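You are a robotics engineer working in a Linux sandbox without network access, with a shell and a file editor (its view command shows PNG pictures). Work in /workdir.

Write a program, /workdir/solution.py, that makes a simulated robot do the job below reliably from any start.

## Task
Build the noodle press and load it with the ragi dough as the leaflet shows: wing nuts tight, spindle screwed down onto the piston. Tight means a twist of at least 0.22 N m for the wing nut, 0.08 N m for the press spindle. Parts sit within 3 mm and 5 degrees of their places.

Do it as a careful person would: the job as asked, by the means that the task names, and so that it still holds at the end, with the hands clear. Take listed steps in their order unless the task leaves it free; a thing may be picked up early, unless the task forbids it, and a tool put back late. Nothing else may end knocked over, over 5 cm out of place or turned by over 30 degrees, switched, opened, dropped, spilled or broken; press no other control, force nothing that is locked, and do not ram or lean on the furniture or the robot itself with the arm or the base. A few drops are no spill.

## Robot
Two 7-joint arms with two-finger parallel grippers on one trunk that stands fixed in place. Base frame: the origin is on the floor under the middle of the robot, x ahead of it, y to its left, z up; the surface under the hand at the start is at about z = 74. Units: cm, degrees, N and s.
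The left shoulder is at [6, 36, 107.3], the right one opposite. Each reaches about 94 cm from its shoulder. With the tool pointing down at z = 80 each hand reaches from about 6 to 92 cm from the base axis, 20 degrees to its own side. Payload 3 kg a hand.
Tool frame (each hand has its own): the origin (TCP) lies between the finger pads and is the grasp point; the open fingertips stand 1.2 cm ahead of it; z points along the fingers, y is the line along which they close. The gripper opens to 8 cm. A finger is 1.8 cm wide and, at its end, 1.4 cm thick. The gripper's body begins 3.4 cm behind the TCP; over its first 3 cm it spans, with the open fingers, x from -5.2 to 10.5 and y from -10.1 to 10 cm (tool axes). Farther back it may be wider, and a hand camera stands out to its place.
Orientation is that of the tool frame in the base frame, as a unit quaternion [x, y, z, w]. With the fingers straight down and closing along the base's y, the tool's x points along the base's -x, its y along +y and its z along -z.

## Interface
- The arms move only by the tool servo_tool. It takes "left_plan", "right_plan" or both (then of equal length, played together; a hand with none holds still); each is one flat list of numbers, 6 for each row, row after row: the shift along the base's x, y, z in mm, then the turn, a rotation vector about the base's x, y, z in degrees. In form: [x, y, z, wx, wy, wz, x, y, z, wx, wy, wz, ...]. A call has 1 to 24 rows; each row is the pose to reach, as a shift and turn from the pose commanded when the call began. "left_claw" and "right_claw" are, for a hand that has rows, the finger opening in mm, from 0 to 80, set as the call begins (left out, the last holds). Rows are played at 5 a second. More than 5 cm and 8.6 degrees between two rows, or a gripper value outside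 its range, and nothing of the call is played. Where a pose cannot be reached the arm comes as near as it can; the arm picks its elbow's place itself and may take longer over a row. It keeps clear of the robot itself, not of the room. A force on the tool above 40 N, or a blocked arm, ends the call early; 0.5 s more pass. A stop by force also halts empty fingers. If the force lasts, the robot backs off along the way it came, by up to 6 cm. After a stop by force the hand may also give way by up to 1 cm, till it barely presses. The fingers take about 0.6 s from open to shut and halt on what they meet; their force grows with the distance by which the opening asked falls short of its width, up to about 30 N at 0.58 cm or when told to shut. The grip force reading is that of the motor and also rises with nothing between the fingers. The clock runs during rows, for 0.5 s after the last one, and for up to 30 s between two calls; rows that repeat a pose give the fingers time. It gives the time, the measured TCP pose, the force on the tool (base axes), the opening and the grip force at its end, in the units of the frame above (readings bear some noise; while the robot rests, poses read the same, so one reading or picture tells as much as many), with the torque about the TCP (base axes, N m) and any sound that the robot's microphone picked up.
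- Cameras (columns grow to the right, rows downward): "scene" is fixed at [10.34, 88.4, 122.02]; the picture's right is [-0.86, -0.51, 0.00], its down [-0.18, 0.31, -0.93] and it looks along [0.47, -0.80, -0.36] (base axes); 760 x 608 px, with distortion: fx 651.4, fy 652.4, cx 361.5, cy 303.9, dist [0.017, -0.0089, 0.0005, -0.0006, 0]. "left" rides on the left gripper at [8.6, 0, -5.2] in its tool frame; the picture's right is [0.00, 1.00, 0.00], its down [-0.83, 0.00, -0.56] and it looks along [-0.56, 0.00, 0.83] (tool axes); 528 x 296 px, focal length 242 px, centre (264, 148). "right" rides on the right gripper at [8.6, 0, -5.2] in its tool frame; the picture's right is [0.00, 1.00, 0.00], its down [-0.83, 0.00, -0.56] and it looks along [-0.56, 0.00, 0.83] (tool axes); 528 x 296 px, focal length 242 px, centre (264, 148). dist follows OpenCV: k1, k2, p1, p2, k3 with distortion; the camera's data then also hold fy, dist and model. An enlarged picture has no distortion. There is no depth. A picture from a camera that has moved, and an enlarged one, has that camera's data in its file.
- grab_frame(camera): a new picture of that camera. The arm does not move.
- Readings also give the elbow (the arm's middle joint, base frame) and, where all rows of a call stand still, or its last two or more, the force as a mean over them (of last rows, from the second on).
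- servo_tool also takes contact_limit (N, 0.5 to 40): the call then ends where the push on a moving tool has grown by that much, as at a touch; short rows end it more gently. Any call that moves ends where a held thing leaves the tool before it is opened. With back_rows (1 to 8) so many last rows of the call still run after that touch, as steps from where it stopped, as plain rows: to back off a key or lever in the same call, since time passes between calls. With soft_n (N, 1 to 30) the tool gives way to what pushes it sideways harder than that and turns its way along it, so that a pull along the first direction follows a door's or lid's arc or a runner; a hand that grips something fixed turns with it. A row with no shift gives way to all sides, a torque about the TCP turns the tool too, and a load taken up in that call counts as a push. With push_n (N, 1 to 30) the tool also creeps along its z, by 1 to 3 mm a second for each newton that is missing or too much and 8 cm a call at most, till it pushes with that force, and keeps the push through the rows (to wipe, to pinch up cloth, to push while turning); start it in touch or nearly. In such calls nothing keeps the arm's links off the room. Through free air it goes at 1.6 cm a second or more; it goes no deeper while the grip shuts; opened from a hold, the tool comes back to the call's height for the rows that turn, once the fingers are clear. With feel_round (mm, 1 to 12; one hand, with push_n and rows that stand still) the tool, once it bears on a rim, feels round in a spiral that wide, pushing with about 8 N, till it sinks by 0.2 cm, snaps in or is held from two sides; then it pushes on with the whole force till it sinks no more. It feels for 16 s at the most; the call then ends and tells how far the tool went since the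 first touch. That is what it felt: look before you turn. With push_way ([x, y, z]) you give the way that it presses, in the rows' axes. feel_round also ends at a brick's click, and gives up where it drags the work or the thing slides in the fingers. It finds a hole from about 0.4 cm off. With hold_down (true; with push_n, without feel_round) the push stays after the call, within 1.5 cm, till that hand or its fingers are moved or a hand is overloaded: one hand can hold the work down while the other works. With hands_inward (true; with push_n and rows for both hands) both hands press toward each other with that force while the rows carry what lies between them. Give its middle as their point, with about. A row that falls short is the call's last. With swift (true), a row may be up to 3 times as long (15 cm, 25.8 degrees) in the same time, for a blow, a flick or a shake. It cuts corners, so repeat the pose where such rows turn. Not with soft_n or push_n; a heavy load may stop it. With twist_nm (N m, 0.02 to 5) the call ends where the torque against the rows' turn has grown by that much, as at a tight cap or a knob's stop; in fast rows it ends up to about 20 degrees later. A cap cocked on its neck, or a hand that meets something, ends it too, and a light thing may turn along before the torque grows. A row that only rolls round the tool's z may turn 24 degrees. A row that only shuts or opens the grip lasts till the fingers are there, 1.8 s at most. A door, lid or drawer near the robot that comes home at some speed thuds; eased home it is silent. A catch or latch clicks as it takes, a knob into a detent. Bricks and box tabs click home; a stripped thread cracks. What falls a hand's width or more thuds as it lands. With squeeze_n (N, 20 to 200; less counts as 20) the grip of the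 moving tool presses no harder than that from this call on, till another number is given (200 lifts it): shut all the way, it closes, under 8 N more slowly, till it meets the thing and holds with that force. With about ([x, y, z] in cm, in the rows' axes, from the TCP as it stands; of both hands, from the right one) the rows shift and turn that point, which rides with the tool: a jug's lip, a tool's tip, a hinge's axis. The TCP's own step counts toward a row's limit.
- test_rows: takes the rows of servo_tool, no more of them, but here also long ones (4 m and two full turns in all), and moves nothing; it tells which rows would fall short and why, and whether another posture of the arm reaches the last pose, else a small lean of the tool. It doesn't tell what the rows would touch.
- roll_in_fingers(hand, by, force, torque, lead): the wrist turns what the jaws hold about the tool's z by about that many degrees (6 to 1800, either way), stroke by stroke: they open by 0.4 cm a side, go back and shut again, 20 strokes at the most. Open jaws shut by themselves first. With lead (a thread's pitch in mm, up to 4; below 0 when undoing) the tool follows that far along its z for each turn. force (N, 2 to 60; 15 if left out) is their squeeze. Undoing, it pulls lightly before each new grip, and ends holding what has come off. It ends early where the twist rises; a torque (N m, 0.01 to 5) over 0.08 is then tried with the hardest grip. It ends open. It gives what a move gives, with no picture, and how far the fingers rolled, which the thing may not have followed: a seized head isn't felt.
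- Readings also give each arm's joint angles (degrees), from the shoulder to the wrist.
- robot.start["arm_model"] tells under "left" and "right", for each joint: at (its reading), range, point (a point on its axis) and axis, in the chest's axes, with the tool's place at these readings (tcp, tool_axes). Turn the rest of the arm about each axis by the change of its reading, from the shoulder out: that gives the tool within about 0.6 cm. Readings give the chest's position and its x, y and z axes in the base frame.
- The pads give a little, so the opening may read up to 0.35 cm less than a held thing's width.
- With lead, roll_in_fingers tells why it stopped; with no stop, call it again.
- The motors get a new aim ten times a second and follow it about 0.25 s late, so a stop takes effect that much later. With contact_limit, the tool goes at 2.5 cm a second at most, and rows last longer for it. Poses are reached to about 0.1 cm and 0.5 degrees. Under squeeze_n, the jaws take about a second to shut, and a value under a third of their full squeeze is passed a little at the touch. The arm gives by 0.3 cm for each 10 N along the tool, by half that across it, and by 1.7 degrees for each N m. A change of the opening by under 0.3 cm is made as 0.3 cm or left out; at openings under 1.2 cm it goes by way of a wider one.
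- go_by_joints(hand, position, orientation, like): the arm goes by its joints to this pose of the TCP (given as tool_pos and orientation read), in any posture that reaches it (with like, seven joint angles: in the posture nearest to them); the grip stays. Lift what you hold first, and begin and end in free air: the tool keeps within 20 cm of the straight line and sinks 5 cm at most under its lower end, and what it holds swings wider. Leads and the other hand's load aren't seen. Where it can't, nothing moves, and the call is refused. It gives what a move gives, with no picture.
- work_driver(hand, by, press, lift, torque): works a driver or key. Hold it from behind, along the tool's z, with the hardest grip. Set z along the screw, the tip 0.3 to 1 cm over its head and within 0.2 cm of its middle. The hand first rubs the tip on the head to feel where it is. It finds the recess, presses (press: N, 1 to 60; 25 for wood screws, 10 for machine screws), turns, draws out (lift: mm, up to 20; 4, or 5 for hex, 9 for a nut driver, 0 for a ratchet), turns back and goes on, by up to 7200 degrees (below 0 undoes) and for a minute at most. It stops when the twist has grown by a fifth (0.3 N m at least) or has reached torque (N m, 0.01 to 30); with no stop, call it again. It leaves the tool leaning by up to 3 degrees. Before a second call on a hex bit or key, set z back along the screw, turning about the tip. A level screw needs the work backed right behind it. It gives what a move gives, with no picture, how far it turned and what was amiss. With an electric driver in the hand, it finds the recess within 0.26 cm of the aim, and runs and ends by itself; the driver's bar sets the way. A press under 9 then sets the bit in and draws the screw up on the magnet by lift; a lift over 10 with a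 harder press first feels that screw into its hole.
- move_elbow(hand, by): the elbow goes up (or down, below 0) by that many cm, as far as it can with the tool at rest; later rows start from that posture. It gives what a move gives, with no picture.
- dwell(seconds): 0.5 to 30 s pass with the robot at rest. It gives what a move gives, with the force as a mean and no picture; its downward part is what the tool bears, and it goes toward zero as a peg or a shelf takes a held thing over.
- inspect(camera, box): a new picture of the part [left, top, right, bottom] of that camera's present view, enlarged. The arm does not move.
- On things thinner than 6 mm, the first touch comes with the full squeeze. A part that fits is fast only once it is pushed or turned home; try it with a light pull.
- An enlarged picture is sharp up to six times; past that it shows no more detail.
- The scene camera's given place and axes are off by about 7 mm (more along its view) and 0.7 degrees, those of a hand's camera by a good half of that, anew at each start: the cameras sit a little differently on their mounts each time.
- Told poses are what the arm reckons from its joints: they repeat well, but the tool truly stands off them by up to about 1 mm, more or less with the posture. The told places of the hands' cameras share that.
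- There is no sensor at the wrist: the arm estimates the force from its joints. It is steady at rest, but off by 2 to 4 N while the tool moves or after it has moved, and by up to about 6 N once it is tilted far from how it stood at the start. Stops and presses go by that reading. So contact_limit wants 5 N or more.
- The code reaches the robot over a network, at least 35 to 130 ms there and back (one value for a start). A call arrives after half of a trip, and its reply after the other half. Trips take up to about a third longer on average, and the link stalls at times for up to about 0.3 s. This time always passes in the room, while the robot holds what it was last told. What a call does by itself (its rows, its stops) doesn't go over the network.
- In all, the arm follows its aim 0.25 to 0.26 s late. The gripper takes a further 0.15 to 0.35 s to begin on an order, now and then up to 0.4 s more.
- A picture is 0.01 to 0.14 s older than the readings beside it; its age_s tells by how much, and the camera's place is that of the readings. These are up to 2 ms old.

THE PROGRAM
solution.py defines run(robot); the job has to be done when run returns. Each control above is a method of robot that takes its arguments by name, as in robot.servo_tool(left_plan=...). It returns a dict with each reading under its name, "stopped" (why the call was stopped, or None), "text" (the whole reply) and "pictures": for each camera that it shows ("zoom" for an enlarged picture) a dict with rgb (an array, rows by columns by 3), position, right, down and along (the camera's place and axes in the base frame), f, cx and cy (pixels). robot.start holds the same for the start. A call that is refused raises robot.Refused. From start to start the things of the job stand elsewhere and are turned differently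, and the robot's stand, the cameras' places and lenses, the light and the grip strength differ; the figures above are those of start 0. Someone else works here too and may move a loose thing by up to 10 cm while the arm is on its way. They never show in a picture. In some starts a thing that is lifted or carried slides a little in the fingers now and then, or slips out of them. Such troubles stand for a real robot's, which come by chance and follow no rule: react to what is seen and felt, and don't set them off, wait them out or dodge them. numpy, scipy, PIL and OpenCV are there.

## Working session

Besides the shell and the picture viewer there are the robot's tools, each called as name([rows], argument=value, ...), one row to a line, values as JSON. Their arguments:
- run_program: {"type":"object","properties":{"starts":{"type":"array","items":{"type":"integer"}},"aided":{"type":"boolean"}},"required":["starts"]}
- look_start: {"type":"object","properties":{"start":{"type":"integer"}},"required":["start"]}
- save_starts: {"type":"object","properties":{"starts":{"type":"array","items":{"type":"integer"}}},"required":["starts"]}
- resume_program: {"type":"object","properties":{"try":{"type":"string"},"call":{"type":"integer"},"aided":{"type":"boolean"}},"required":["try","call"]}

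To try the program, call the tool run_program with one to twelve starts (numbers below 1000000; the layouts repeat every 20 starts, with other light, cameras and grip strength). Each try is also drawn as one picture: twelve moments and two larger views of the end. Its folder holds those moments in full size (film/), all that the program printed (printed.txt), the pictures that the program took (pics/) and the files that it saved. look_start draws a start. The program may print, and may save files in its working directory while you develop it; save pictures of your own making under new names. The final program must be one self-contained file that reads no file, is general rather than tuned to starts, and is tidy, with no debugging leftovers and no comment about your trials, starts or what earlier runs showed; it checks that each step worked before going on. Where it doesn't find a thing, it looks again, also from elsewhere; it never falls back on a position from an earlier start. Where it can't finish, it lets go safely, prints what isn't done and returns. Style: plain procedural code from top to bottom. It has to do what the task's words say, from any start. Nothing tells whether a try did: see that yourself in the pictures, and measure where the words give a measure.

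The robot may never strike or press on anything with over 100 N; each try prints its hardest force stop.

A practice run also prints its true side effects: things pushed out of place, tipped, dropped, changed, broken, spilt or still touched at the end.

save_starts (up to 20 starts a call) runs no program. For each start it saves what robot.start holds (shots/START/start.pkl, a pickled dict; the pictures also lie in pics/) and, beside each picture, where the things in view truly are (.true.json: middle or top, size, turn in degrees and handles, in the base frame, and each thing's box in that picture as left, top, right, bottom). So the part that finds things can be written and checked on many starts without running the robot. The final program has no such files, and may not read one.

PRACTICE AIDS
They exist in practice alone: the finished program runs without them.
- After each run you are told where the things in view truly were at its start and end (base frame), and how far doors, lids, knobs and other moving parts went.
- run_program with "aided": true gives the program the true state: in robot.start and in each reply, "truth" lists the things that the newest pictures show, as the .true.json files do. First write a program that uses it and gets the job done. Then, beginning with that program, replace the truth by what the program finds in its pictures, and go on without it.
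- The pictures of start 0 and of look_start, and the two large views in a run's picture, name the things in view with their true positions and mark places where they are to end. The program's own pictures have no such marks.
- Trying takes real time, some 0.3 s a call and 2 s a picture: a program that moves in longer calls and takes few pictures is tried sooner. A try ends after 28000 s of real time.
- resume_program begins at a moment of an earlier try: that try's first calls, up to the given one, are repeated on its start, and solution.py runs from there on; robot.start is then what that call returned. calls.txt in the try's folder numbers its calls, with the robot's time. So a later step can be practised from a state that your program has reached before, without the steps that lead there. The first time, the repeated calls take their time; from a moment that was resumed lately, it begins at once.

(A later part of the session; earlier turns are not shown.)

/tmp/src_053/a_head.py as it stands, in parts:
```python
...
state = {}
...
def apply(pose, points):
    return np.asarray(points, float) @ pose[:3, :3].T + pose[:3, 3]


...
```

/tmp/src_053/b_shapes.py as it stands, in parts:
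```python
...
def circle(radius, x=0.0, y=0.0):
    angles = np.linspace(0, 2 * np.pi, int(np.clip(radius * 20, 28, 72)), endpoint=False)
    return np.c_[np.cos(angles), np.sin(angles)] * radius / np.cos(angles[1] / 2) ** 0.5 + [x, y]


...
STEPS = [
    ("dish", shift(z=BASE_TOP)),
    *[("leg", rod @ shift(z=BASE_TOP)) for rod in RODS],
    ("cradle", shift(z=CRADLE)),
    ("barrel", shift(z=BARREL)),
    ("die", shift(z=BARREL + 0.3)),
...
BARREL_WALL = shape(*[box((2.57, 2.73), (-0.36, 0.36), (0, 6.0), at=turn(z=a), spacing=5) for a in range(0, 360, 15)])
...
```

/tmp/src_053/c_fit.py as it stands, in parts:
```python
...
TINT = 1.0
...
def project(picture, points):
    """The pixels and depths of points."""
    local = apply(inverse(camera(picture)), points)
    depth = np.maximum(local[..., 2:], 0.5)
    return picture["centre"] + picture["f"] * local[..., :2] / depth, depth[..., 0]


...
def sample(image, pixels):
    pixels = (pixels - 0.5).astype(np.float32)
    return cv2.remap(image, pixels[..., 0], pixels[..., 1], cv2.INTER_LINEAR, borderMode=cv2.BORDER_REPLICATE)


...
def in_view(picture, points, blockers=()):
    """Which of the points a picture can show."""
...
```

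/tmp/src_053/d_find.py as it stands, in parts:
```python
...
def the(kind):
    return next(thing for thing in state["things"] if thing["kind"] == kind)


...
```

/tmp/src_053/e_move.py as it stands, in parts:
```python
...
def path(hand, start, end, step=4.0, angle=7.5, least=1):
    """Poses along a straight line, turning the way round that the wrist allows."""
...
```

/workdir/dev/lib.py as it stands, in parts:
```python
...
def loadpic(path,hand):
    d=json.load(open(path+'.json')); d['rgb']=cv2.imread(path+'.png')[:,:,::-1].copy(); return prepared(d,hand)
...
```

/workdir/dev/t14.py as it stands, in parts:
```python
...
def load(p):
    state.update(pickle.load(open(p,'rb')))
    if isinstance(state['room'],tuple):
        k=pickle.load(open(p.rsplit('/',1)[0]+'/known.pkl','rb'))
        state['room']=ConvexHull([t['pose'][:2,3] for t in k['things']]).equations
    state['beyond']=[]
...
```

```bash
cd /workdir && cat >> dev/lib.py <<'E'
def raw_of(over):
    import re,os
    d=os.path.dirname(over); n=int(re.findall(r'o(\d+)_',os.path.basename(over))[0])
    a=cv2.resize(cv2.imread(over),(48,27),interpolation=cv2.INTER_AREA).astype(float)
    fs=[f for f in glob.glob(d+'/pics/*_zoom.png') if n-5<=int(re.findall(r'(\d+)_zoom',f)[0])<=n*1.3+40]
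    return min(fs,key=lambda f:np.abs(cv2.resize(cv2.imread(f),(48,27),interpolation=cv2.INTER_AREA)-a).mean())[:-4]
E
cat > dev/t31.py <<'E'
exec(open('dev/t14.py').read().split("if __name__")[0])
import os
def inner(picture,points):
    pixels = project(picture, points)[0]
    inside = sample(picture["smooth"], pixels[None])[0]
    around = picture["smooth"][::8, ::8].reshape(-1, 3)
    around = around[np.ptp(around, axis=1) <= max(0.5, np.percentile(np.ptp(around, axis=1), 10))]
    mix = np.array([[1, 0, -1], [-1, 1, 0], [1, 1, 1]]).T / [1 + TINT, 1 + TINT, 3]
    return np.median(inside @ mix, axis=0) - np.median(around @ mix, axis=0), np.median(inside @ mix, axis=0)
rows=[]
for d in sorted(glob.glob('runs/047_start*')+glob.glob('runs/053_start*')+glob.glob('runs/049_start*')):
    if not os.path.exists(d+'/s06.pkl'): continue
    for kind in ('die','dough'):
        for o in sorted(glob.glob(d+'/o*_seated_%s.jpg'%kind))[:4]:
            load(d+'/s06.pkl'); p=loadpic(raw_of(o),state['working'])
            seat=the('base')['pose']@STEPS[7][1]
            pts=apply(seat,np.c_[np.vstack([circle(r) for r in (0.5,0.9,1.3)]),np.full(84,3.0)])
            keep=in_view(p,pts,[(BARREL_WALL,the('barrel')['pose'])])
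            if keep.sum()<5: print(o,'hidden'); continue
            rel,ab=inner(p,pts[keep]); rows.append((kind,o[5:22],keep.sum(),rel.round(2),ab.round(2)))
for r in sorted(rows,key=lambda r:r[0]): print(*r)
E
python dev/t31.py
```

```text
die 047_start21/o0302 84 [ 0.38 -0.13  0.07] [ 0.4  -0.11  4.78]
die 047_start22/o0315 84 [ 0.37 -0.14  0.16] [ 0.35 -0.09  4.7 ]
die 047_start23/o0298 84 [ 0.39 -0.15  0.14] [ 0.4  -0.11  4.52]
die 047_start24/o0294 84 [ 0.42 -0.16  0.27] [ 0.5  -0.2   4.81]
die 047_start26/o0315 84 [ 0.43 -0.3   0.15] [ 0.47 -0.16  4.51]
die 047_start27/o0319 84 [ 0.4  -0.16  0.17] [ 0.42 -0.13  4.6 ]
die 047_start30/o0297 84 [ 0.41 -0.16  0.14] [ 0.46 -0.13  4.68]
die 047_start31/o0355 84 [ 0.43 -0.16  0.22] [ 0.49 -0.15  4.74]
die 047_start34/o0303 84 [ 0.4  -0.15  0.08] [ 0.47 -0.17  4.99]
die 047_start38/o0327 84 [ 0.41 -0.23  0.14] [ 0.45 -0.15  4.8 ]
die 049_start40/o0428 84 [ 0.35 -0.13 -0.03] [ 0.36 -0.11  4.66]
die 049_start42/o0403 84 [ 0.4  -0.26  0.15] [ 0.43 -0.17  4.51]
die 049_start43/o0325 84 [ 0.79 -0.18 -0.25] [ 0.79 -0.14  4.26]
die 049_start43/o0328 84 [ 0.19 -0.07 -0.25] [ 0.19 -0.03  4.52]
die 049_start43/o0331 84 [ 0.75 -0.19 -0.77] [ 0.75 -0.15  4.05]
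die 049_start43/o0334 84 [ 0.56 -0.18 -0.56] [ 0.56 -0.14  4.19]
die 049_start45/o0394 84 [ 0.4  -0.14  0.07] [ 0.39 -0.11  4.63]
die 049_start49/o0468 84 [ 0.47 -0.34  0.27] [ 0.5  -0.17  4.51]
die 049_start57/o0443 84 [ 0.35 -0.24  0.2 ] [ 0.46 -0.17  4.5 ]
die 053_start60/o0324 84 [ 0.42 -0.15 -0.13] [ 0.57 -0.19  4.71]
die 053_start61/o0304 84 [ 0.4  -0.16  0.02] [ 0.42 -0.12  4.5 ]
die 053_start61/o0311 84 [ 0.26 -0.1  -0.29] [ 0.27 -0.08  4.58]
die 053_start61/o0314 84 [ 0.39 -0.15 -0.1 ] [ 0.41 -0.13  4.75]
die 053_start61/o0317 84 [ 0.38 -0.14 -0.51] [ 0.4  -0.12  4.51]
die 053_start62/o0314 84 [ 0.41 -0.22  0.25] [ 0.51 -0.19  4.72]
die 053_start63/o0298 84 [ 0.4  -0.18  0.18] [ 0.45 -0.13  4.57]
die 053_start64/o0298 84 [ 0.45 -0.16  0.08] [ 0.53 -0.17  4.91]
die 053_start65/o0299 84 [ 0.36 -0.15  0.2 ] [ 0.36 -0.11  4.43]
die 053_start66/o0398 84 [ 0.41 -0.29  0.18] [ 0.42 -0.12  4.54]
die 053_start67/o0323 84 [ 0.43 -0.16  0.16] [ 0.44 -0.14  4.63]
die 053_start68/o0394 84 [ 0.41 -0.21  0.41] [ 0.44 -0.13  4.71]
die 053_start69/o0314 84 [ 0.43 -0.33  0.44] [ 0.52 -0.19  4.76]
dough 047_start21/o0338 84 [ 0.21 -0.16 -0.35] [ 0.26 -0.16  4.14]
dough 047_start22/o0349 84 [ 0.21 -0.17 -0.24] [ 0.21 -0.12  4.13]
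dough 047_start23/o0331 84 [ 0.24 -0.17 -0.14] [ 0.26 -0.15  4.22]
dough 047_start24/o0336 84 [ 0.25 -0.17 -0.49] [ 0.32 -0.21  4.12]
dough 047_start26/o0347 84 [ 0.28 -0.34 -0.37] [ 0.32 -0.18  4.07]
dough 047_start27/o0351 84 [ 0.22 -0.17 -0.19] [ 0.24 -0.15  4.12]
dough 047_start30/o0333 84 [ 0.24 -0.18 -0.15] [ 0.28 -0.15  4.35]
dough 047_start31/o0397 84 [ 0.23 -0.17 -0.55] [ 0.29 -0.16  4.1 ]
dough 047_start31/o0400 84 [ 0.24 -0.16 -0.91] [ 0.29 -0.15  3.94]
dough 047_start34/o0340 84 [ 0.26 -0.18 -0.18] [ 0.3  -0.18  4.43]
dough 047_start38/o0361 84 [ 0.26 -0.24 -0.22] [ 0.33 -0.21  4.16]
dough 049_start40/o0463 84 [ 0.25 -0.18 -0.37] [ 0.27 -0.16  4.41]
dough 049_start42/o0438 84 [ 0.24 -0.17 -0.34] [ 0.32 -0.19  4.06]
dough 049_start43/o0437 84 [ 0.29 -0.2  -0.17] [ 0.29 -0.16  4.33]
dough 049_start45/o0465 84 [ 0.23 -0.17 -0.09] [ 0.25 -0.15  4.26]
dough 049_start49/o0542 84 [ 0.27 -0.34 -0.08] [ 0.3  -0.18  4.21]
dough 049_start57/o0512 84 [ 0.23 -0.27 -0.19] [ 0.33 -0.2   4.22]
dough 053_start60/o0358 84 [ 0.23 -0.17 -0.51] [ 0.38 -0.2   4.35]
dough 053_start60/o0361 84 [ 0.22 -0.16 -0.61] [ 0.38 -0.2   4.33]
dough 053_start60/o0364 84 [ 0.22 -0.16 -0.62] [ 0.38 -0.2   4.33]
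dough 053_start60/o0376 65 [ 0.23 -0.17 -0.79] [ 0.39 -0.21  4.11]
dough 053_start61/o0375 84 [ 0.23 -0.17 -0.17] [ 0.27 -0.15  4.3 ]
dough 053_start62/o0355 84 [ 0.23 -0.16 -0.52] [ 0.33 -0.2   4.06]
dough 053_start63/o0331 84 [ 0.25 -0.2  -0.22] [ 0.31 -0.16  4.2 ]
dough 053_start64/o0340 84 [ 0.25 -0.17 -0.57] [ 0.33 -0.18  4.3 ]
dough 053_start65/o0327 84 [ 0.63 -0.2  -0.04] [ 0.67 -0.2   4.51]
dough 053_start65/o0330 84 [ 0.25 -0.09 -0.23] [ 0.3  -0.1   4.64]
dough 053_start66/o0437 84 [ 0.26 -0.29 -0.37] [ 0.27 -0.15  4.07]
dough 053_start67/o0355 84 [ 0.23 -0.17 -0.21] [ 0.25 -0.16  4.31]
dough 053_start68/o0435 84 [ 0.24 -0.2  -0.16] [ 0.27 -0.16  4.1 ]
dough 053_start69/o0351 84 [ 0.27 -0.34 -0.08] [ 0.36 -0.21  4.26]
```

```bash
cd /workdir && cat > dev/t31.py <<'E'
exec(open('dev/t14.py').read().split("if __name__")[0])
import os
def rough(picture,seat,barrel):
    points=apply(seat,np.c_[np.vstack([circle(r) for r in np.arange(0.2,1.45,0.1)]),np.full(28*13,3.0)])
    keep=in_view(picture,points,[(BARREL_WALL,barrel)])
    pixels,depth=project(picture,points[keep])
    grey=picture['smooth'].mean(2); size=picture['f']/np.median(depth)
    detail=np.abs(cv2.GaussianBlur(grey,(0,0),0.03*size)-cv2.GaussianBlur(grey,(0,0),0.12*size))
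    v=sample(detail,pixels[None])[0]
    return keep.sum(),np.percentile(v,[75,90,97]).round(3),round(size)
rows=[]
cache={}
if os.path.exists('/tmp/raw.pkl'): cache=pickle.load(open('/tmp/raw.pkl','rb'))
for d in sorted(glob.glob('runs/047_start*')+glob.glob('runs/053_start*')+glob.glob('runs/049_start*')):
    if not os.path.exists(d+'/s06.pkl'): continue
    for kind in ('die','dough'):
        for o in sorted(glob.glob(d+'/o*_seated_%s.jpg'%kind))[:4]:
            if o not in cache: cache[o]=raw_of(o)
            load(d+'/s06.pkl'); p=loadpic(cache[o],state['working'])
            seat=the('base')['pose']@STEPS[7][1]
            rows.append((kind,o[7:22],*rough(p,seat,the('barrel')['pose'])))
pickle.dump(cache,open('/tmp/raw.pkl','wb'))
rows=sorted(rows,key=lambda r:(r[0],r[3][1]))
for k in ('die','dough'):
    rs=[r for r in rows if r[0]==k]
    for r in rs[:7]+rs[-7:]: print(*r)
    print()
E
python dev/t31.py
```

```text
die 9_start43/o0328 364 [0.006 0.009 0.012] 15
die 3_start61/o0311 364 [0.017 0.024 0.04 ] 15
die 3_start61/o0317 364 [0.039 0.057 0.072] 15
die 3_start61/o0314 364 [0.045 0.067 0.099] 15
die 9_start43/o0334 364 [0.043 0.07  0.106] 15
die 9_start43/o0331 364 [0.049 0.077 0.101] 15
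die 3_start66/o0398 362 [0.044 0.077 0.135] 48
die 3_start69/o0314 364 [0.059 0.109 0.189] 48
die 7_start24/o0294 362 [0.064 0.11  0.161] 48
die 7_start31/o0355 364 [0.06  0.11  0.164] 48
die 3_start61/o0304 362 [0.051 0.113 0.19 ] 48
die 3_start64/o0298 364 [0.059 0.115 0.194] 49
die 3_start67/o0323 364 [0.055 0.123 0.188] 49
die 9_start43/o0325 364 [0.071 0.137 0.223] 48

dough 7_start31/o0400 364 [0.014 0.025 0.033] 14
dough 9_start43/o0437 364 [0.018 0.037 0.099] 47
dough 3_start65/o0330 364 [0.023 0.04  0.079] 14
dough 7_start26/o0347 364 [0.023 0.042 0.061] 48
dough 3_start66/o0437 364 [0.021 0.043 0.059] 48
dough 3_start60/o0361 364 [0.021 0.044 0.056] 14
dough 7_start27/o0351 364 [0.025 0.051 0.095] 47
dough 9_start40/o0463 364 [0.022 0.065 0.096] 47
dough 3_start61/o0375 364 [0.024 0.065 0.1  ] 48
dough 7_start24/o0336 362 [0.031 0.066 0.132] 47
dough 3_start60/o0358 364 [0.028 0.066 0.093] 48
dough 9_start45/o0465 364 [0.03  0.079 0.101] 49
dough 3_start60/o0376 295 [0.035 0.092 0.134] 36
dough 3_start65/o0327 364 [0.062 0.134 0.175] 47
```

```bash
cd /workdir && wc -l src/*.py && cat src/h_steps.py
```

```text
   83 src/a_head.py
  211 src/b_shapes.py
  222 src/c_fit.py
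  236 src/d_find.py
  327 src/e_move.py
   92 src/f_survey.py
  194 src/g_grip.py
  604 src/h_steps.py
 1969 total
# ---------------------------------------------------------------- finding parts again

def close_up(hand, kind, pose):
    return photograph(hand, middle_of(kind, pose), 2 * SHAPES[kind]["radius"] + 2)


def views_of(point, away, angles):
    """Pictures of a point from these (yaw, slant) angles, each by a hand that gets there, the working one first."""
    for yaw, slant in angles:
        for hand in sorted(HANDS, key=lambda hand: hand != state["working"]):
            pose = viewpoint(point, away, heading(point - SHOULDERS[hand]) + yaw, slant)
            apart = np.linalg.norm((pose[:3, 3] - SHOULDERS[HANDS[hand == "left"]])[:2]) > 32
            if apart and reachable(hand, pose) and clearance(hand, pose, HAND_BODY + fingers(8), cloud_of(state["things"])) > 1.5:
                travel(hand, pose, opening=8)
                yield photograph(hand, point, 0.85 * away)
                break


def spot(thing, pictures, limits):
    """The likeliest pose of a part in pictures, with the share of its edges that were matched."""
    kind, best = thing["kind"], (0.0, None)
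    others = [other for other in others_than(thing) if other["kind"] != HOLDERS.get(kind)]
    for search in (find, find_leaning):
        if best[0] < 0.7 and (search is find or len(pictures) < 8):
            found = [(share - 0.1 * sum(not differs(pose, old, 0.6, 20) for old in thing["missed"]), pose)
                     for share, pose in search(pictures, kind, others, limits) if outside(pose[:2, 3]) < 14]
            for share, pose in found[:3]: trace('spot',search.__name__,kind,middle_of(kind,pose),'lean %.0f'%lean(pose),'%.2f'%share) #D
            best = max([best, *found], key=first)
    return best


def look_round(thing, place):
    """Looks for a part round a level place, from several sides. Gives its likeliest pose, with the share matched."""
    point = np.r_[place, state["table"]]
    pictures = list(views_of(point, 38, ((0, 12), (50, 30), (-50, 30), (0, 38))))
    return spot(thing, pictures, (place[0] - 15, place[0] + 15, place[1] - 17, place[1] + 17))


def look_for(thing):
    """Finds a part that isn't where it was: near there first, then all over the table. Says whether it did."""
    kind = thing["kind"]
    best = look_round(thing, thing["pose"][:2, 3])
    for offset in (0, 12, -12):
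        if best[0] > 0.62:
            break
        share, pose = spot(thing, survey(offset), WORK_AREA)
        places = [pose[:2, 3]] if share > 0.3 else []
        for place in places + [the("base")["pose"][:2, 3]] * (offset == 0):
            if best[0] <= 0.62:
                best = max(best, look_round(thing, place), key=first)
    share, pose = best
    if share < 0.45:
        return False
    thing["pose"] = reversed_pose(kind, pose) if kind in REVERSIBLE and pose[2, 2] < -0.5 else pose
    if kind in HOLDERS and lean(pose) < 5 and abs(pose[2, 3] - state["table"] - RESTS[kind][0][0][2, 3]) < 0.25:
        the(HOLDERS[kind])["pose"] = shift(*pose[:2, 3], state["table"])
    return True


def sight(hand, thing, reach):
    """Fits a loose part anew from where the hand is. Says whether it was there."""
    kind, known = thing["kind"], thing["pose"]
    picture = close_up(hand, kind, known)
    starts = [known, slid([picture], SHAPES[kind], known, reach)]
    pose, share = max((refined([picture], kind, start, others_than(thing), 0.25) for start in starts), key=share_of)
    trace('sight',kind,desc(inverse(known)@pose),'%.2f'%share); overlay(picture,[(SHAPES[kind],pose)],'sight '+kind) #D
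    ragged = kind == "spindle" and lean(known) > 45
    if share < (0.42 if ragged else 0.6) or share < 0.85 and not has_colour(picture, kind, pose):
        thing["missed"].append(known)
        return False
    if kind not in SYMMETRY:
        pose = shift(*pose[:3, 3] - known[:3, 3]) @ aligned(known, pose[:3, 2] if lean(known) > 30 else known[:3, 2])
    ray = middle_of(kind, pose) - camera(picture)[:3, 3]
    thing["pose"] = shift(*ray * (middle_of(kind, known) - middle_of(kind, pose))[2] / ray[2]) @ pose
    return True


# ---------------------------------------------------------------- carrying parts

def let_go(hand, opening, rise):
    set_fingers(hand, opening)
    state["held"] = None
    move(hand, shift(z=rise) @ aim(hand), step=2)


def sight_held(hand):
    """Fits the held part to a new picture, as it may have slid or turned. Gives its pose and the share matched."""
    kind, grip, frame = state["held"]["kind"], state["grip"], tool(hand)
    picture = close_up(hand, kind, frame @ grip)
    form, freedom = SHAPES[kind], np.array([0.02, 0.1, 0.2, 2, 2, 2])
    if kind == "dough":
        form, freedom = PINCHED_DOUGH, freedom * [1, 0.3, 1, 0.1, 0.1, 0.1]
        grip = shift(*grip[:3, 3]) @ aligned(turn(x=180), grip[:3, 2])
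    around = standing() + solids_of([the("block")])
    pose, share = fit([picture], form, frame @ grip, freedom, 0.4, frame, around)
    if share < 0.8:
        slides = np.arange(0, 1.5, 0.1)[:, None] * (frame[:3, :3] @ unit(-frame[2, :3] * [1, 0, 1]))
        spins = range(-20, 21, 2) if kind in SYMMETRY else [0]
        starts = [best_shift([picture], form, frame @ turn(y=pivot) @ grip @ turn(z=spin), slides, 0.1)
                  for pivot in (0, -5, 5, -11, 11) for spin in spins]
        for start, _ in sorted(starts, key=share_of)[-4:]:
            other, more = fit([picture], form, start, freedom * [2, 1, 1, 2, 2, 2], 0.3, frame, around)
            more -= 0.05 + 0.08 * np.linalg.norm(middle_of(kind, other) - middle_of(kind, frame @ grip))
            if more > max(share, 0.6):
                pose, share = other, more
    trace('held',kind,desc(inverse(frame)@pose@inverse(grip)),'%.2f'%share,'gap',gap(hand),true_error(kind,pose,frame)); overlay(picture,[(form,pose)],'held '+kind) #D
    return pose, share if kind != "dough" or has_colour(picture, kind, pose) else 0.0


def still_held(hand):
    """Looks how the part now sits in the fingers. Says whether it is still there; if not, the hand draws back."""
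    thing = state["held"]
    felt = gap(hand) > 0.15 and (thing["kind"] == "dough" or state["reading"][hand + "_finger_force"] > 8)
    pose, share = sight_held(hand) if felt else (None, 0.0)
    if pose is None or thing["kind"] == "dough" and share < 0.5:
        thing["pose"] = shift(*middle_of(thing["kind"], tool(hand) @ state["grip"])[:2] - thing["pose"][:2, 3]) @ thing["pose"]
        let_go(hand, gap(hand) + 1, 4)
        return False
    state["grip"] = inverse(tool(hand)) @ pose
    return True


def pinch(hand, width):
    """Closes on something soft in short steps, and no farther than it takes to feel it."""
    for opening in width - np.array([0.28, 0.33, 0.38]):
        for more in (0.7, 0.34, 0):
            set_fingers(hand, opening + more)
        squeezes = [command("dwell", seconds=0.5)[hand + "_finger_force"] for _ in range(4)]
        trace('pinch',opening,gap(hand),squeezes) #D
        if np.mean(squeezes) > 0.6:
            break


def come_near(hand, thing, start, opening):
    """Brings the fingers just over a part, sighting it on the way. Gives the start pose, moved with it, or None."""
    grip = inverse(start) @ thing["pose"]
    travel(hand, shift(z=7) @ start, opening=opening)
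    if not sight(hand, thing, 0.9):
        return None
    move(hand, shift(z=2.5) @ thing["pose"] @ inverse(grip), step=2, contact_limit=12)
    return thing["pose"] @ inverse(grip) if sight(hand, thing, 0.3) else None


def draw_out(thing):
    """Draws a part that no grip fits over the table to a roomier spot. Says whether there was a way to try."""
    on_table = cloud_of([thing])[:, 2].min() < state["table"] + 0.5
    plan = way_out(thing) if on_table and thing["kind"] != "dough" else None
    if plan is None:
        return False
    hand, start, offset = plan
    trace('DRAG',hand,desc(start),'lean %.0f'%lean(start),offset) #D
    goal = come_near(hand, thing, start, 0) if confirmed(hand, start, shift(*offset) @ start) else None
    if goal is not None:
        move(hand, shift(z=0.5) @ goal, step=1, contact_limit=8)
        move(hand, shift(z=-0.8) @ goal, step=0.15, contact_limit=6)
        show(hand,'on it %.2f'%(tool(hand)[2,3]-goal[2,3])) #D
        move(hand, shift(*offset) @ aim(hand), step=1.5, push_n=7, push_way=[0, 0, -1])
        show(hand,'drawn') #D
        state["aim"][hand] = None
        move(hand, shift(z=5) @ aim(hand), step=2)
        thing["pose"] = shift(*offset) @ thing["pose"]
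    return look_for(thing)


def pick(hand, thing, start, width):
    """Takes a part with the tool at this pose and lifts it. Says whether it did."""
    goal = come_near(hand, thing, start, width + PLAY)
    if goal is None:
        return False
    lower(hand, goal, 0.5, (8, 12))
    if differs(tool(hand), goal, 0.3, 3):
        trace('short',desc(inverse(goal)@tool(hand)),state['reading'][hand+'_joint angles']) #D
        state["beyond"].append((hand, start))
        return False
    state.update(held=thing, grip=inverse(tool(hand)) @ thing["pose"], width=width)
    if thing["kind"] == "dough":
        pinch(hand, width)
    else:
        set_fingers(hand, 0)
    show(hand,'gripped') #D
    if not still_held(hand):
        return False
    move(hand, shift(z=3) @ aim(hand), step=1.5)
    return still_held(hand)


def carry(hand, target):
    """Takes the held part to where the tool is at the target. Says whether it got there in the fingers."""
    for _ in range(3):
        stopped = travel(hand, target, load=apply(state["grip"], CLOUDS[state["held"]["kind"]]))
        if stopped:
            set_fingers(hand, None)
        if not still_held(hand):
            return False
        if not stopped:
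            return True
    state["beyond"].append((hand, shift(z=-3) @ target))
    return False


def lined_up(seat, end):
    """The tool pose, turned much as the end pose is, that has the held part at a seat."""
    kind, grip = state["held"]["kind"], state["grip"]
    if kind in SYMMETRY:
        poses = alike(kind, seat)
    else:
        poses = [shift(*seat[:3, 3] - (end @ grip)[:3, 3]) @ aligned(end @ grip, seat[:3, 2])]
    return min((pose @ inverse(grip) for pose in poses), key=lambda pose: np.linalg.norm(rotation_vector(inverse(end) @ pose)))


def lower(hand, target, step, limits):
    """Lowers the tool to a pose, trying again more firmly after a stop. Says whether it came within 0.3 cm."""
    for limit in limits:
        if not move(hand, target, step=step, contact_limit=limit):
            break
    return tool(hand)[2, 3] < target[2, 3] + 0.3


def wiggle(hand, goal):
    """Bears lightly on what stopped the held part and feels round the goal's axis for the way down."""
    level = tool(hand)[2, 3]
    centre = shift(z=level - 0.25 - goal[2, 3]) @ goal
    for radius in (0.06, 0.12, 0.2):
        play(hand, [shift(*point) @ centre for point in circle(radius)[::2]] + [centre])
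        show(hand,'wiggle %.2f %.2f'%(radius,tool(hand)[2,3]-level)) #D
        if tool(hand)[2, 3] < level - 0.17:
            break


def thread_down(hand, bottom, entry):
    """Lowers the held part through an opening that it meets with the tool at this height. Says whether it went in."""
    inside = raised(bottom, entry - 1.6 - state["table"])
    for attempt in range(3):
        if attempt:
            show(hand,'stuck %.2f'%(tool(hand)[2,3]-entry)) #D
            wiggle(hand, bottom)
        if lower(hand, inside, 0.2, (8, 11)) and lower(hand, bottom, 0.6, (10, 14)):
            show(hand,'down %.2f'%(tool(hand)[2,3]-bottom[2,3])) #D
            return True
    return False


def into_block(hand, end):
    """Stands the held spindle in its block, with the tool turned much as the end pose is. Says whether it did."""
    block, planned = the("block"), end @ state["grip"]
    depth = 2 * SHAPES["block"]["middle"][2] - SOCKET
    for _ in range(3):
        if not carry(hand, shift(z=depth + 1.5) @ lined_up(planned, end)):
            return False
        picture = close_up(hand, "block", block["pose"])
        block["pose"], _ = fit([picture], SHAPES["block"], block["pose"], [0.4, 0.4, 0.03, 0.03, 0.03, 0.03], 0.5,
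                               blockers=[(SHAPES["spindle"], tool(hand) @ state["grip"])])
        trace('block',desc(block['pose']),_); overlay(picture,[(SHAPES['block'],block['pose'])],'block') #D
        planned = shift(*(block["pose"] - planned)[:2, 3]) @ planned
        goal = lined_up(planned, end)
        move(hand, shift(z=depth + 0.4) @ goal)
        if thread_down(hand, shift(z=0.1) @ goal, goal[2, 3] + depth):
            return True
    return False


def onto_table(hand, end):
    """Lowers the held part till it stands on the table, much as the end pose has it. Says whether it did."""
    planned = end @ state["grip"]
    if not carry(hand, shift(z=3) @ end):
        return False
    goal = lined_up(planned, end)
    move(hand, shift(z=0.6) @ goal, step=1.5, contact_limit=10)
    if state["held"]["kind"] == "dough":
        return lower(hand, goal, 0.3, (6,))
    for limit in (6, 9):
        move(hand, shift(z=-0.7) @ goal, step=0.15, contact_limit=limit)
        if tool(hand)[2, 3] < goal[2, 3] + 0.15:
            break
    show(hand,'put %.2f'%(tool(hand)[2,3]-goal[2,3])) #D
    return tool(hand)[2, 3] < goal[2, 3] + 0.6


def set_down(hand, end):
    """Sets the held part down, much as the end pose has it, and lets it go. Says whether it did."""
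    thing = state["held"]
    kind, upright = thing["kind"], lean(end @ state["grip"]) < 45
    if not (into_block if kind == "spindle" and upright else onto_table)(hand, end):
        state["beyond"].append((hand, end))
        return False
    pose = tool(hand) @ state["grip"]
    pose = stood(pose) if upright else pose
    thing["pose"] = rested(kind, pose, middle_of(kind, pose)[:2])
    let_go(hand, state["width"] + PLAY, 4)
    return True


def put_back(hand):
    """Frees a hand of the part that it still holds: at a free spot if it can, else on what is under it."""
    thing = state["held"]
    shorts = {0, SIDEWAYS[thing["kind"]][2], 90} if thing["kind"] in SIDEWAYS else {0}
    for _ in range(6):
        now = tool(hand) @ state["grip"]
        lies = [stood(now, short) for short in sorted(shorts, key=lambda short: abs(short - lean(now)))]
        ends = (resting_place(hand, thing, state["grip"], lie, state["width"])
                for lie in lies if fits_table(thing["kind"], state["grip"], lie, state["width"]))
        end = next((end for end in ends if end is not None), None)
        if end is None:
            break
        if confirmed(hand, end):
            set_down(hand, end)
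        if not state["held"]:
            return
    lower(hand, shift(z=state["table"] + 1.3 - aim(hand)[2, 3]) @ aim(hand), 0.6, (6,))
    thing["pose"] = tool(hand) @ state["grip"]
    let_go(hand, state["width"] + PLAY, 5)


# ---------------------------------------------------------------- putting parts into the press

def standing():
    """The shapes and poses of the press as far as it is built, as they hide what is behind them."""
    return [(BARREL_WALL if thing["kind"] == "barrel" else SHAPES[thing["kind"]], thing["pose"])
            for thing in state["things"] if "place" in thing]


def note_press(pose):
    """Takes the base, and all that is built on it, to stand at this pose."""
    level = shift(*pose[:2, 3], the("base")["pose"][2, 3]) @ turn(z=heading(pose[:3, 0]))
    for thing in state["things"]:
        if "place" in thing:
            thing["pose"] = level @ thing["place"]


def search_press(pictures, guess, sweep):
    """Fits the press, as far as it is built, from a guess that is a little off and turned by up to sweep."""
    form = shape(*(placed(solid, thing["place"]) for thing in state["things"]
                   if "place" in thing and thing["kind"] not in (*FILLING, *THREADS) for solid in SHAPES[thing["kind"]]["solids"]))
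    nudges = np.array([(x, y, 0) for x, y in product(np.linspace(-0.6, 0.6, 9), repeat=2)])
    turned = [best_shift(pictures, form, guess @ turn(z=yaw), nudges, 0.15) for yaw in np.arange(-sweep, sweep + 1, 2.0)]
    return max((fit(pictures, form, pose, [0.5, 0.5, 0.1, 0.05, 0.05, 3], 0.3)
                for pose, _ in sorted(turned, key=share_of)[-3:]), key=share_of)


def sight_press(hand, point):
    """Fits the base anew from where the hand is, most closely round a point. Gives its pose, or None if it has moved."""
    known, load = the("base")["pose"], (SHAPES[state["held"]["kind"]], tool(hand) @ state["grip"])
    pictures = [photograph(hand), photograph(hand, point, 8)]
    for picture in pictures:
        picture["blockers"].append(load)
    pose, share = known, 0.0
    for offset in ((0, 0), (0.2, 0), (-0.2, 0), (0, 0.2), (0, -0.2), None):
        if share < 0.75:
            note_press(shift(*offset) @ known if offset else search_press(pictures, known, 8)[0])
            other = fit(pictures, SHAPES["base"], the("base")["pose"], [0.15, 0.15, 0.04, 0.03, 0.03, 0.5], 0.25,
                        blockers=standing()[1:])
            pose, share = max((pose, share), other, key=share_of)
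    trace('press',desc(inverse(known)@pose),'%.2f'%share) #D
    overlay(pictures[1],[(SHAPES['base'],pose),load],'press',standing()[1:]) #D
    note_press(pose)
    return pose if share > 0.4 else None


def look_for_press():
    """Finds the press again after it may have been moved."""
    known = the("base")["pose"]
    pictures = list(views_of(known[:3, 3] + [0, 0, 6], 44, ((0, 30), (45, 35), (-45, 35))))
    pose, share = search_press(pictures, known, 8)
    if share < 0.6:
        rough = fit(pictures, DISC, slid(pictures, DISC, slid(pictures, DISC, known, 12), 1.5), [1, 1, 0.1, 0.1, 0.1, 0.01])[0]
        pose, share = max((pose, share), search_press(pictures, rough, 60), key=share_of)
    trace('look_for_press',desc(inverse(known)@pose),'%.2f'%share) #D
    note_press(pose)


def line_up(hand, place, end):
    """Brings the held part just over its place. Gives the tool pose that seats it, or None."""
    base, rise = the("base")["pose"], ENTRY[state["held"]["kind"]] - place[2, 3]
    if not carry(hand, shift(z=rise + 1.5) @ lined_up(base @ place, end)):
        return None
    base = sight_press(hand, apply(base @ place, [0, 0, rise]))
    if base is None:
        return None
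    goal = lined_up(base @ place, end)
    move(hand, shift(z=rise + 0.4) @ goal)
    trace('err',(tool(hand)-goal)[:3,3]-[0,0,rise],rotation_vector(tool(hand)@inverse(goal))) #D
    return goal


def centre_in_mouth(hand):
    """Shifts the held part into the very middle of the barrel's mouth, so that it falls clear of the wall."""
    kind, barrel, part = state["held"]["kind"], the("barrel")["pose"] @ shift(z=6), tool(hand) @ state["grip"]
    picture = photograph(hand, barrel[:3, 3], 8)
    if kind == "die":
        part, _ = fit([picture], SHAPES[kind], part, [0.3, 0.3, 0.3, 1, 1, 1], 0.25, blockers=[(BARREL_WALL, the("barrel")["pose"])])
    seen, share = fit([picture], SHAPES["barrel"], the("barrel")["pose"], [0.3] * 6, 0.25, barrel,
                      [(SHAPES[kind], part), (SHAPES["cradle"], the("cradle")["pose"])])
    offset = (apply(seen, [0, 0, 6]) - middle_of(kind, part))[:2]
    trace('centre',kind,'part',(part-tool(hand)@state['grip'])[:3,3],'barrel',apply(seen,[0,0,6])-barrel[:3,3],'%.2f'%share,'offset',offset); overlay(picture,[(SHAPES[kind],part),(SHAPES['barrel'],seen)],'centre') #D
    goal = tool(hand)[:2, 3] + offset * (share > 0.6 and np.linalg.norm(offset) < 0.4)
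    for _ in range(10):
        if np.linalg.norm(goal - tool(hand)[:2, 3]) > 0.04:
            play(hand, [shift(*0.6 * (goal - tool(hand)[:2, 3])) @ aim(hand)] * 2)
            trace('   left',goal-tool(hand)[:2,3]) #D


def insert(hand, place, end):
    """Lowers the held part into its place and lets it go. Says whether it did."""
    kind = state["held"]["kind"]
    for _ in range(3):
        goal = line_up(hand, place, end)
        if goal is None:
            return False
        if thread_down(hand, raised(shift(z=0.05) @ goal, LOWEST.get(kind, 0)), goal[2, 3] + ENTRY[kind] - place[2, 3]):
            if kind in FILLING:
                centre_in_mouth(hand)
            let_go(hand, state["width"] + 1, state["table"] + ROD_TOP + 5 - tool(hand)[2, 3])
            return True
    return False


# ---------------------------------------------------------------- screwing parts in

# For threaded parts: the pitch, the twist to reach in N m, and how wide and how high the fingers
# go to get past the handle.
THREADS = {"wing nut": (0.125, 0.45, 5.4, 0.0), "spindle": (0.5, 0.3, 3.8, 2.2)}


def twist(hand):
    return state["reading"][hand + "_wrist_torque"][2]


def roll(hand, angle, sink, step, **options):
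    """Turns the tool clockwise about its own axis while it sinks. Gives why it was stopped, or None."""
    start, count = aim(hand), int(np.ceil(abs(angle) / step))
    poses = [shift(z=-sink * t) @ start @ turn(z=angle * t) for t in np.arange(1, count + 1) / count]
    return play(hand, poses, **options)


def start_thread(hand, place):
    """Turns the held part onto its thread until it holds against a light pull. Says whether it did."""
    kind = state["held"]["kind"]
    grip = grips(kind)[0][0]
    place = place @ turn(z=120 - wrist_turn(hand, the("base")["pose"] @ place @ grip))
    for _ in range(4):
        goal = line_up(hand, place, the("base")["pose"] @ place @ grip)
        if goal is None:
            return False
        entry = shift(z=ENTRY[kind] - place[2, 3]) @ goal
        lower(hand, shift(z=-0.4) @ entry, 0.1, (6, 8))
        show(hand,'touch %.2f'%(tool(hand)[2,3]-entry[2,3])) #D
        move(hand, shift(z=tool(hand)[2, 3] - 0.06 - goal[2, 3]) @ goal)
        for _ in range(2):
            roll(hand, 120, THREADS[kind][0] / 3, 8, twist_nm=0.6)
            show(hand,'turned %.2f'%(tool(hand)[2,3]-entry[2,3])) #D
        turned, level = aim(hand), tool(hand)[2, 3]
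        move(hand, shift(z=level + 0.4 - turned[2, 3]) @ turned, step=0.1)
        show(hand,'pull %.2f'%(tool(hand)[2,3]-level)) #D
        if tool(hand)[2, 3] < level + 0.2:
            move(hand, turned)
            return True
    return False


def grip_anew(hand, kind, axis):
    """Lets go, turns back by half a turn and grips again. Gives the twist that the open hand reads."""
    opening, lift = THREADS[kind][2:]
    set_fingers(hand, opening)
    play(hand, [pointing_down((*axis, aim(hand)[2, 3] + lift), heading(aim(hand)[:3, 1]) - 90)])
    roll(hand, -180, 0, 22.5)
    play(hand, [shift(z=-lift) @ aim(hand)] * 2)
    idle = twist(hand)
    set_fingers(hand, 0)
    return idle


def tighten(hand, wanted):
    """Turns on in small steps until the twist reads this much three times over. Says whether it did."""
    for _ in range(40):
        readings = [command("dwell", seconds=0.5)[hand + "_wrist_torque"][2] for _ in range(3)]
        trace('tighten',readings,'wanted %.2f yaw %.0f'%(wanted,wrist_turn(hand,aim(hand)))) #D
        if min(readings) > wanted:
            return True
        if wrist_turn(hand, aim(hand)) < -120:
            break
        roll(hand, 2.5, 0, 4)
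    return False


def screw_home(hand, place):
    """Screws the held part down its thread and lets it go. Says whether it got tight, and did so at its place."""
    kind = state["held"]["kind"]
    pitch, wanted, opening, _ = THREADS[kind]
    lowest = (the("base")["pose"] @ place @ grips(kind)[0][0])[2, 3] - 0.1
    axes, idle, tight = [tool(hand)[:2, 3]], 0.0, False
    for _ in range(int(3 * (ENTRY[kind] - place[2, 3]) / pitch) + 4):
        if wrist_turn(hand, aim(hand)) < -60:
            idle = grip_anew(hand, kind, np.mean(axes, 0))
        before, angle, left = tool(hand)[:2, 3], wrist_turn(hand, aim(hand)) + 90, aim(hand)[2, 3] - lowest
        stopped = roll(hand, angle, min(pitch * angle / 360, left), 15 if left > 2 * pitch else 9, twist_nm=wanted + 0.1)
        show(hand,'stroke left %.2f/%.2f j7 %.0f'%(aim(hand)[2,3]-lowest,tool(hand)[2,3]-lowest,state['reading'][hand+'_joint angles'][6])) #D
        axes += [before, tool(hand)[:2, 3]]
        tight = bool(stopped) and tighten(hand, idle + wanted)
        if tight:
            break
    home = tight and tool(hand)[2, 3] < lowest + 0.4 + pitch and gap(hand) > 1.2
    let_go(hand, opening, 5)
    return home


# ---------------------------------------------------------------- the job

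def seen_in_place(hand, kind, place):
    seat = the("base")["pose"] @ place
    around = [(POSTS, the("base")["pose"]), *(item for item in standing()[1:] if item[0] is BARREL_WALL or kind not in FILLING)]
    for picture in chain([close_up(hand, kind, seat)], views_of(middle_of(kind, seat), 26, ((0, 3), (50, 25), (-50, 25)))):
        pose, share = fit([picture], SHAPES[kind], seat, [0.15, 0.15, 0.1, 1, 1, 3], 0.35, blockers=around)
        trace('seated',kind,desc(inverse(seat)@pose),'%.2f'%share); overlay(picture,[(SHAPES[kind],pose)],'seated '+kind,around) #D
        if share > (0.8 if kind == "die" else 0.55) and not differs(pose, seat, 0.45, 5):
            return True
    return False


def seated(hand, kind, place):
    """Whether a part of this kind is seen to sit in its place, even if the press has shifted."""
    if seen_in_place(hand, kind, place):
        return True
    look_for_press()
    return seen_in_place(state["working"], kind, place)


def loose_parts(kind):
    return [thing for thing in state["things"] if thing["kind"] == kind and "place" not in thing]


def possible_moves(kind, seat):
    """Loose parts of a kind, each with a way to take it and whether that way ends at the seat. The best come first."""
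    loose = sorted(loose_parts(kind), key=lambda thing: -distance(thing["pose"], seat))
    for thing in loose:
        if thing["pose"][2, 2] > 0.985:
            yield thing, route(kind, thing["pose"], seat, cloud_of(apart_from(thing))), True
    for thing in loose:
        yield thing, relay(thing, seat), False


def next_move(kind, seat):
    """The best of the possible moves that the arm can really make, or None."""
    for _ in range(20):
        best = next((item for item in possible_moves(kind, seat) if item[1]), None)
        if best is None or confirmed(*best[1][:3]):
            return best
    return None


def install(kind, place):
    """Gets one part of this kind into its place in the press. Says whether it did."""
    for _ in range(12):
        seat = the("base")["pose"] @ place
        best = next_move(kind, seat)
        if best is None:
            if any(map(draw_out, loose_parts(kind))):
                continue
            return False
        thing, (hand, start, end, width), direct = best
        picked = pick(hand, thing, start, width)
        if picked and not direct and set_down(hand, end):
            continue
        if picked and direct and kind in THREADS:
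            if start_thread(hand, place):
                thing.update(pose=the("base")["pose"] @ place, place=place)
                return screw_home(hand, place)
        elif picked and direct:
            done = insert(hand, place, end)
            fell_in = not state["held"] and distance(thing["pose"], seat) < 3
            if (done or fell_in) and seated(hand, kind, place):
                thing.update(pose=the("base")["pose"] @ place, place=place)
                return True
            if done:
                thing["pose"] = seat
        if state["held"]:
            put_back(hand)
            look_for_press()
        if not look_for(thing):
            return False
    return False


def withdraw():
    """Sets down what is still held and takes both hands clear."""
    if state["held"]:
        put_back(state["working"])
    for hand in HANDS:
        park(hand)


def run(robot):
    state.update(robot=robot, reading=robot.start, lens=robot.start["pictures"], table=74.0, things=[], aim={}, beyond=[],
                 working=None, held=None, mount={hand: np.eye(4) for hand in HANDS})
    left = list(STEPS)
    try:
        if get_to_know():
            save('known') #D
            while left and install(*left[0]):
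                left.pop(0)
                save('s%02d'%(16-len(left))); trace('=====',17-len(left),left[0][0] if left else 'end') #D
    except robot.Refused as refusal:
        print("The robot refused a call:", refusal)
    withdraw()
    print("Not done: " + ", ".join(kind for kind, _ in left) if left else "The press is built and loaded.")
```

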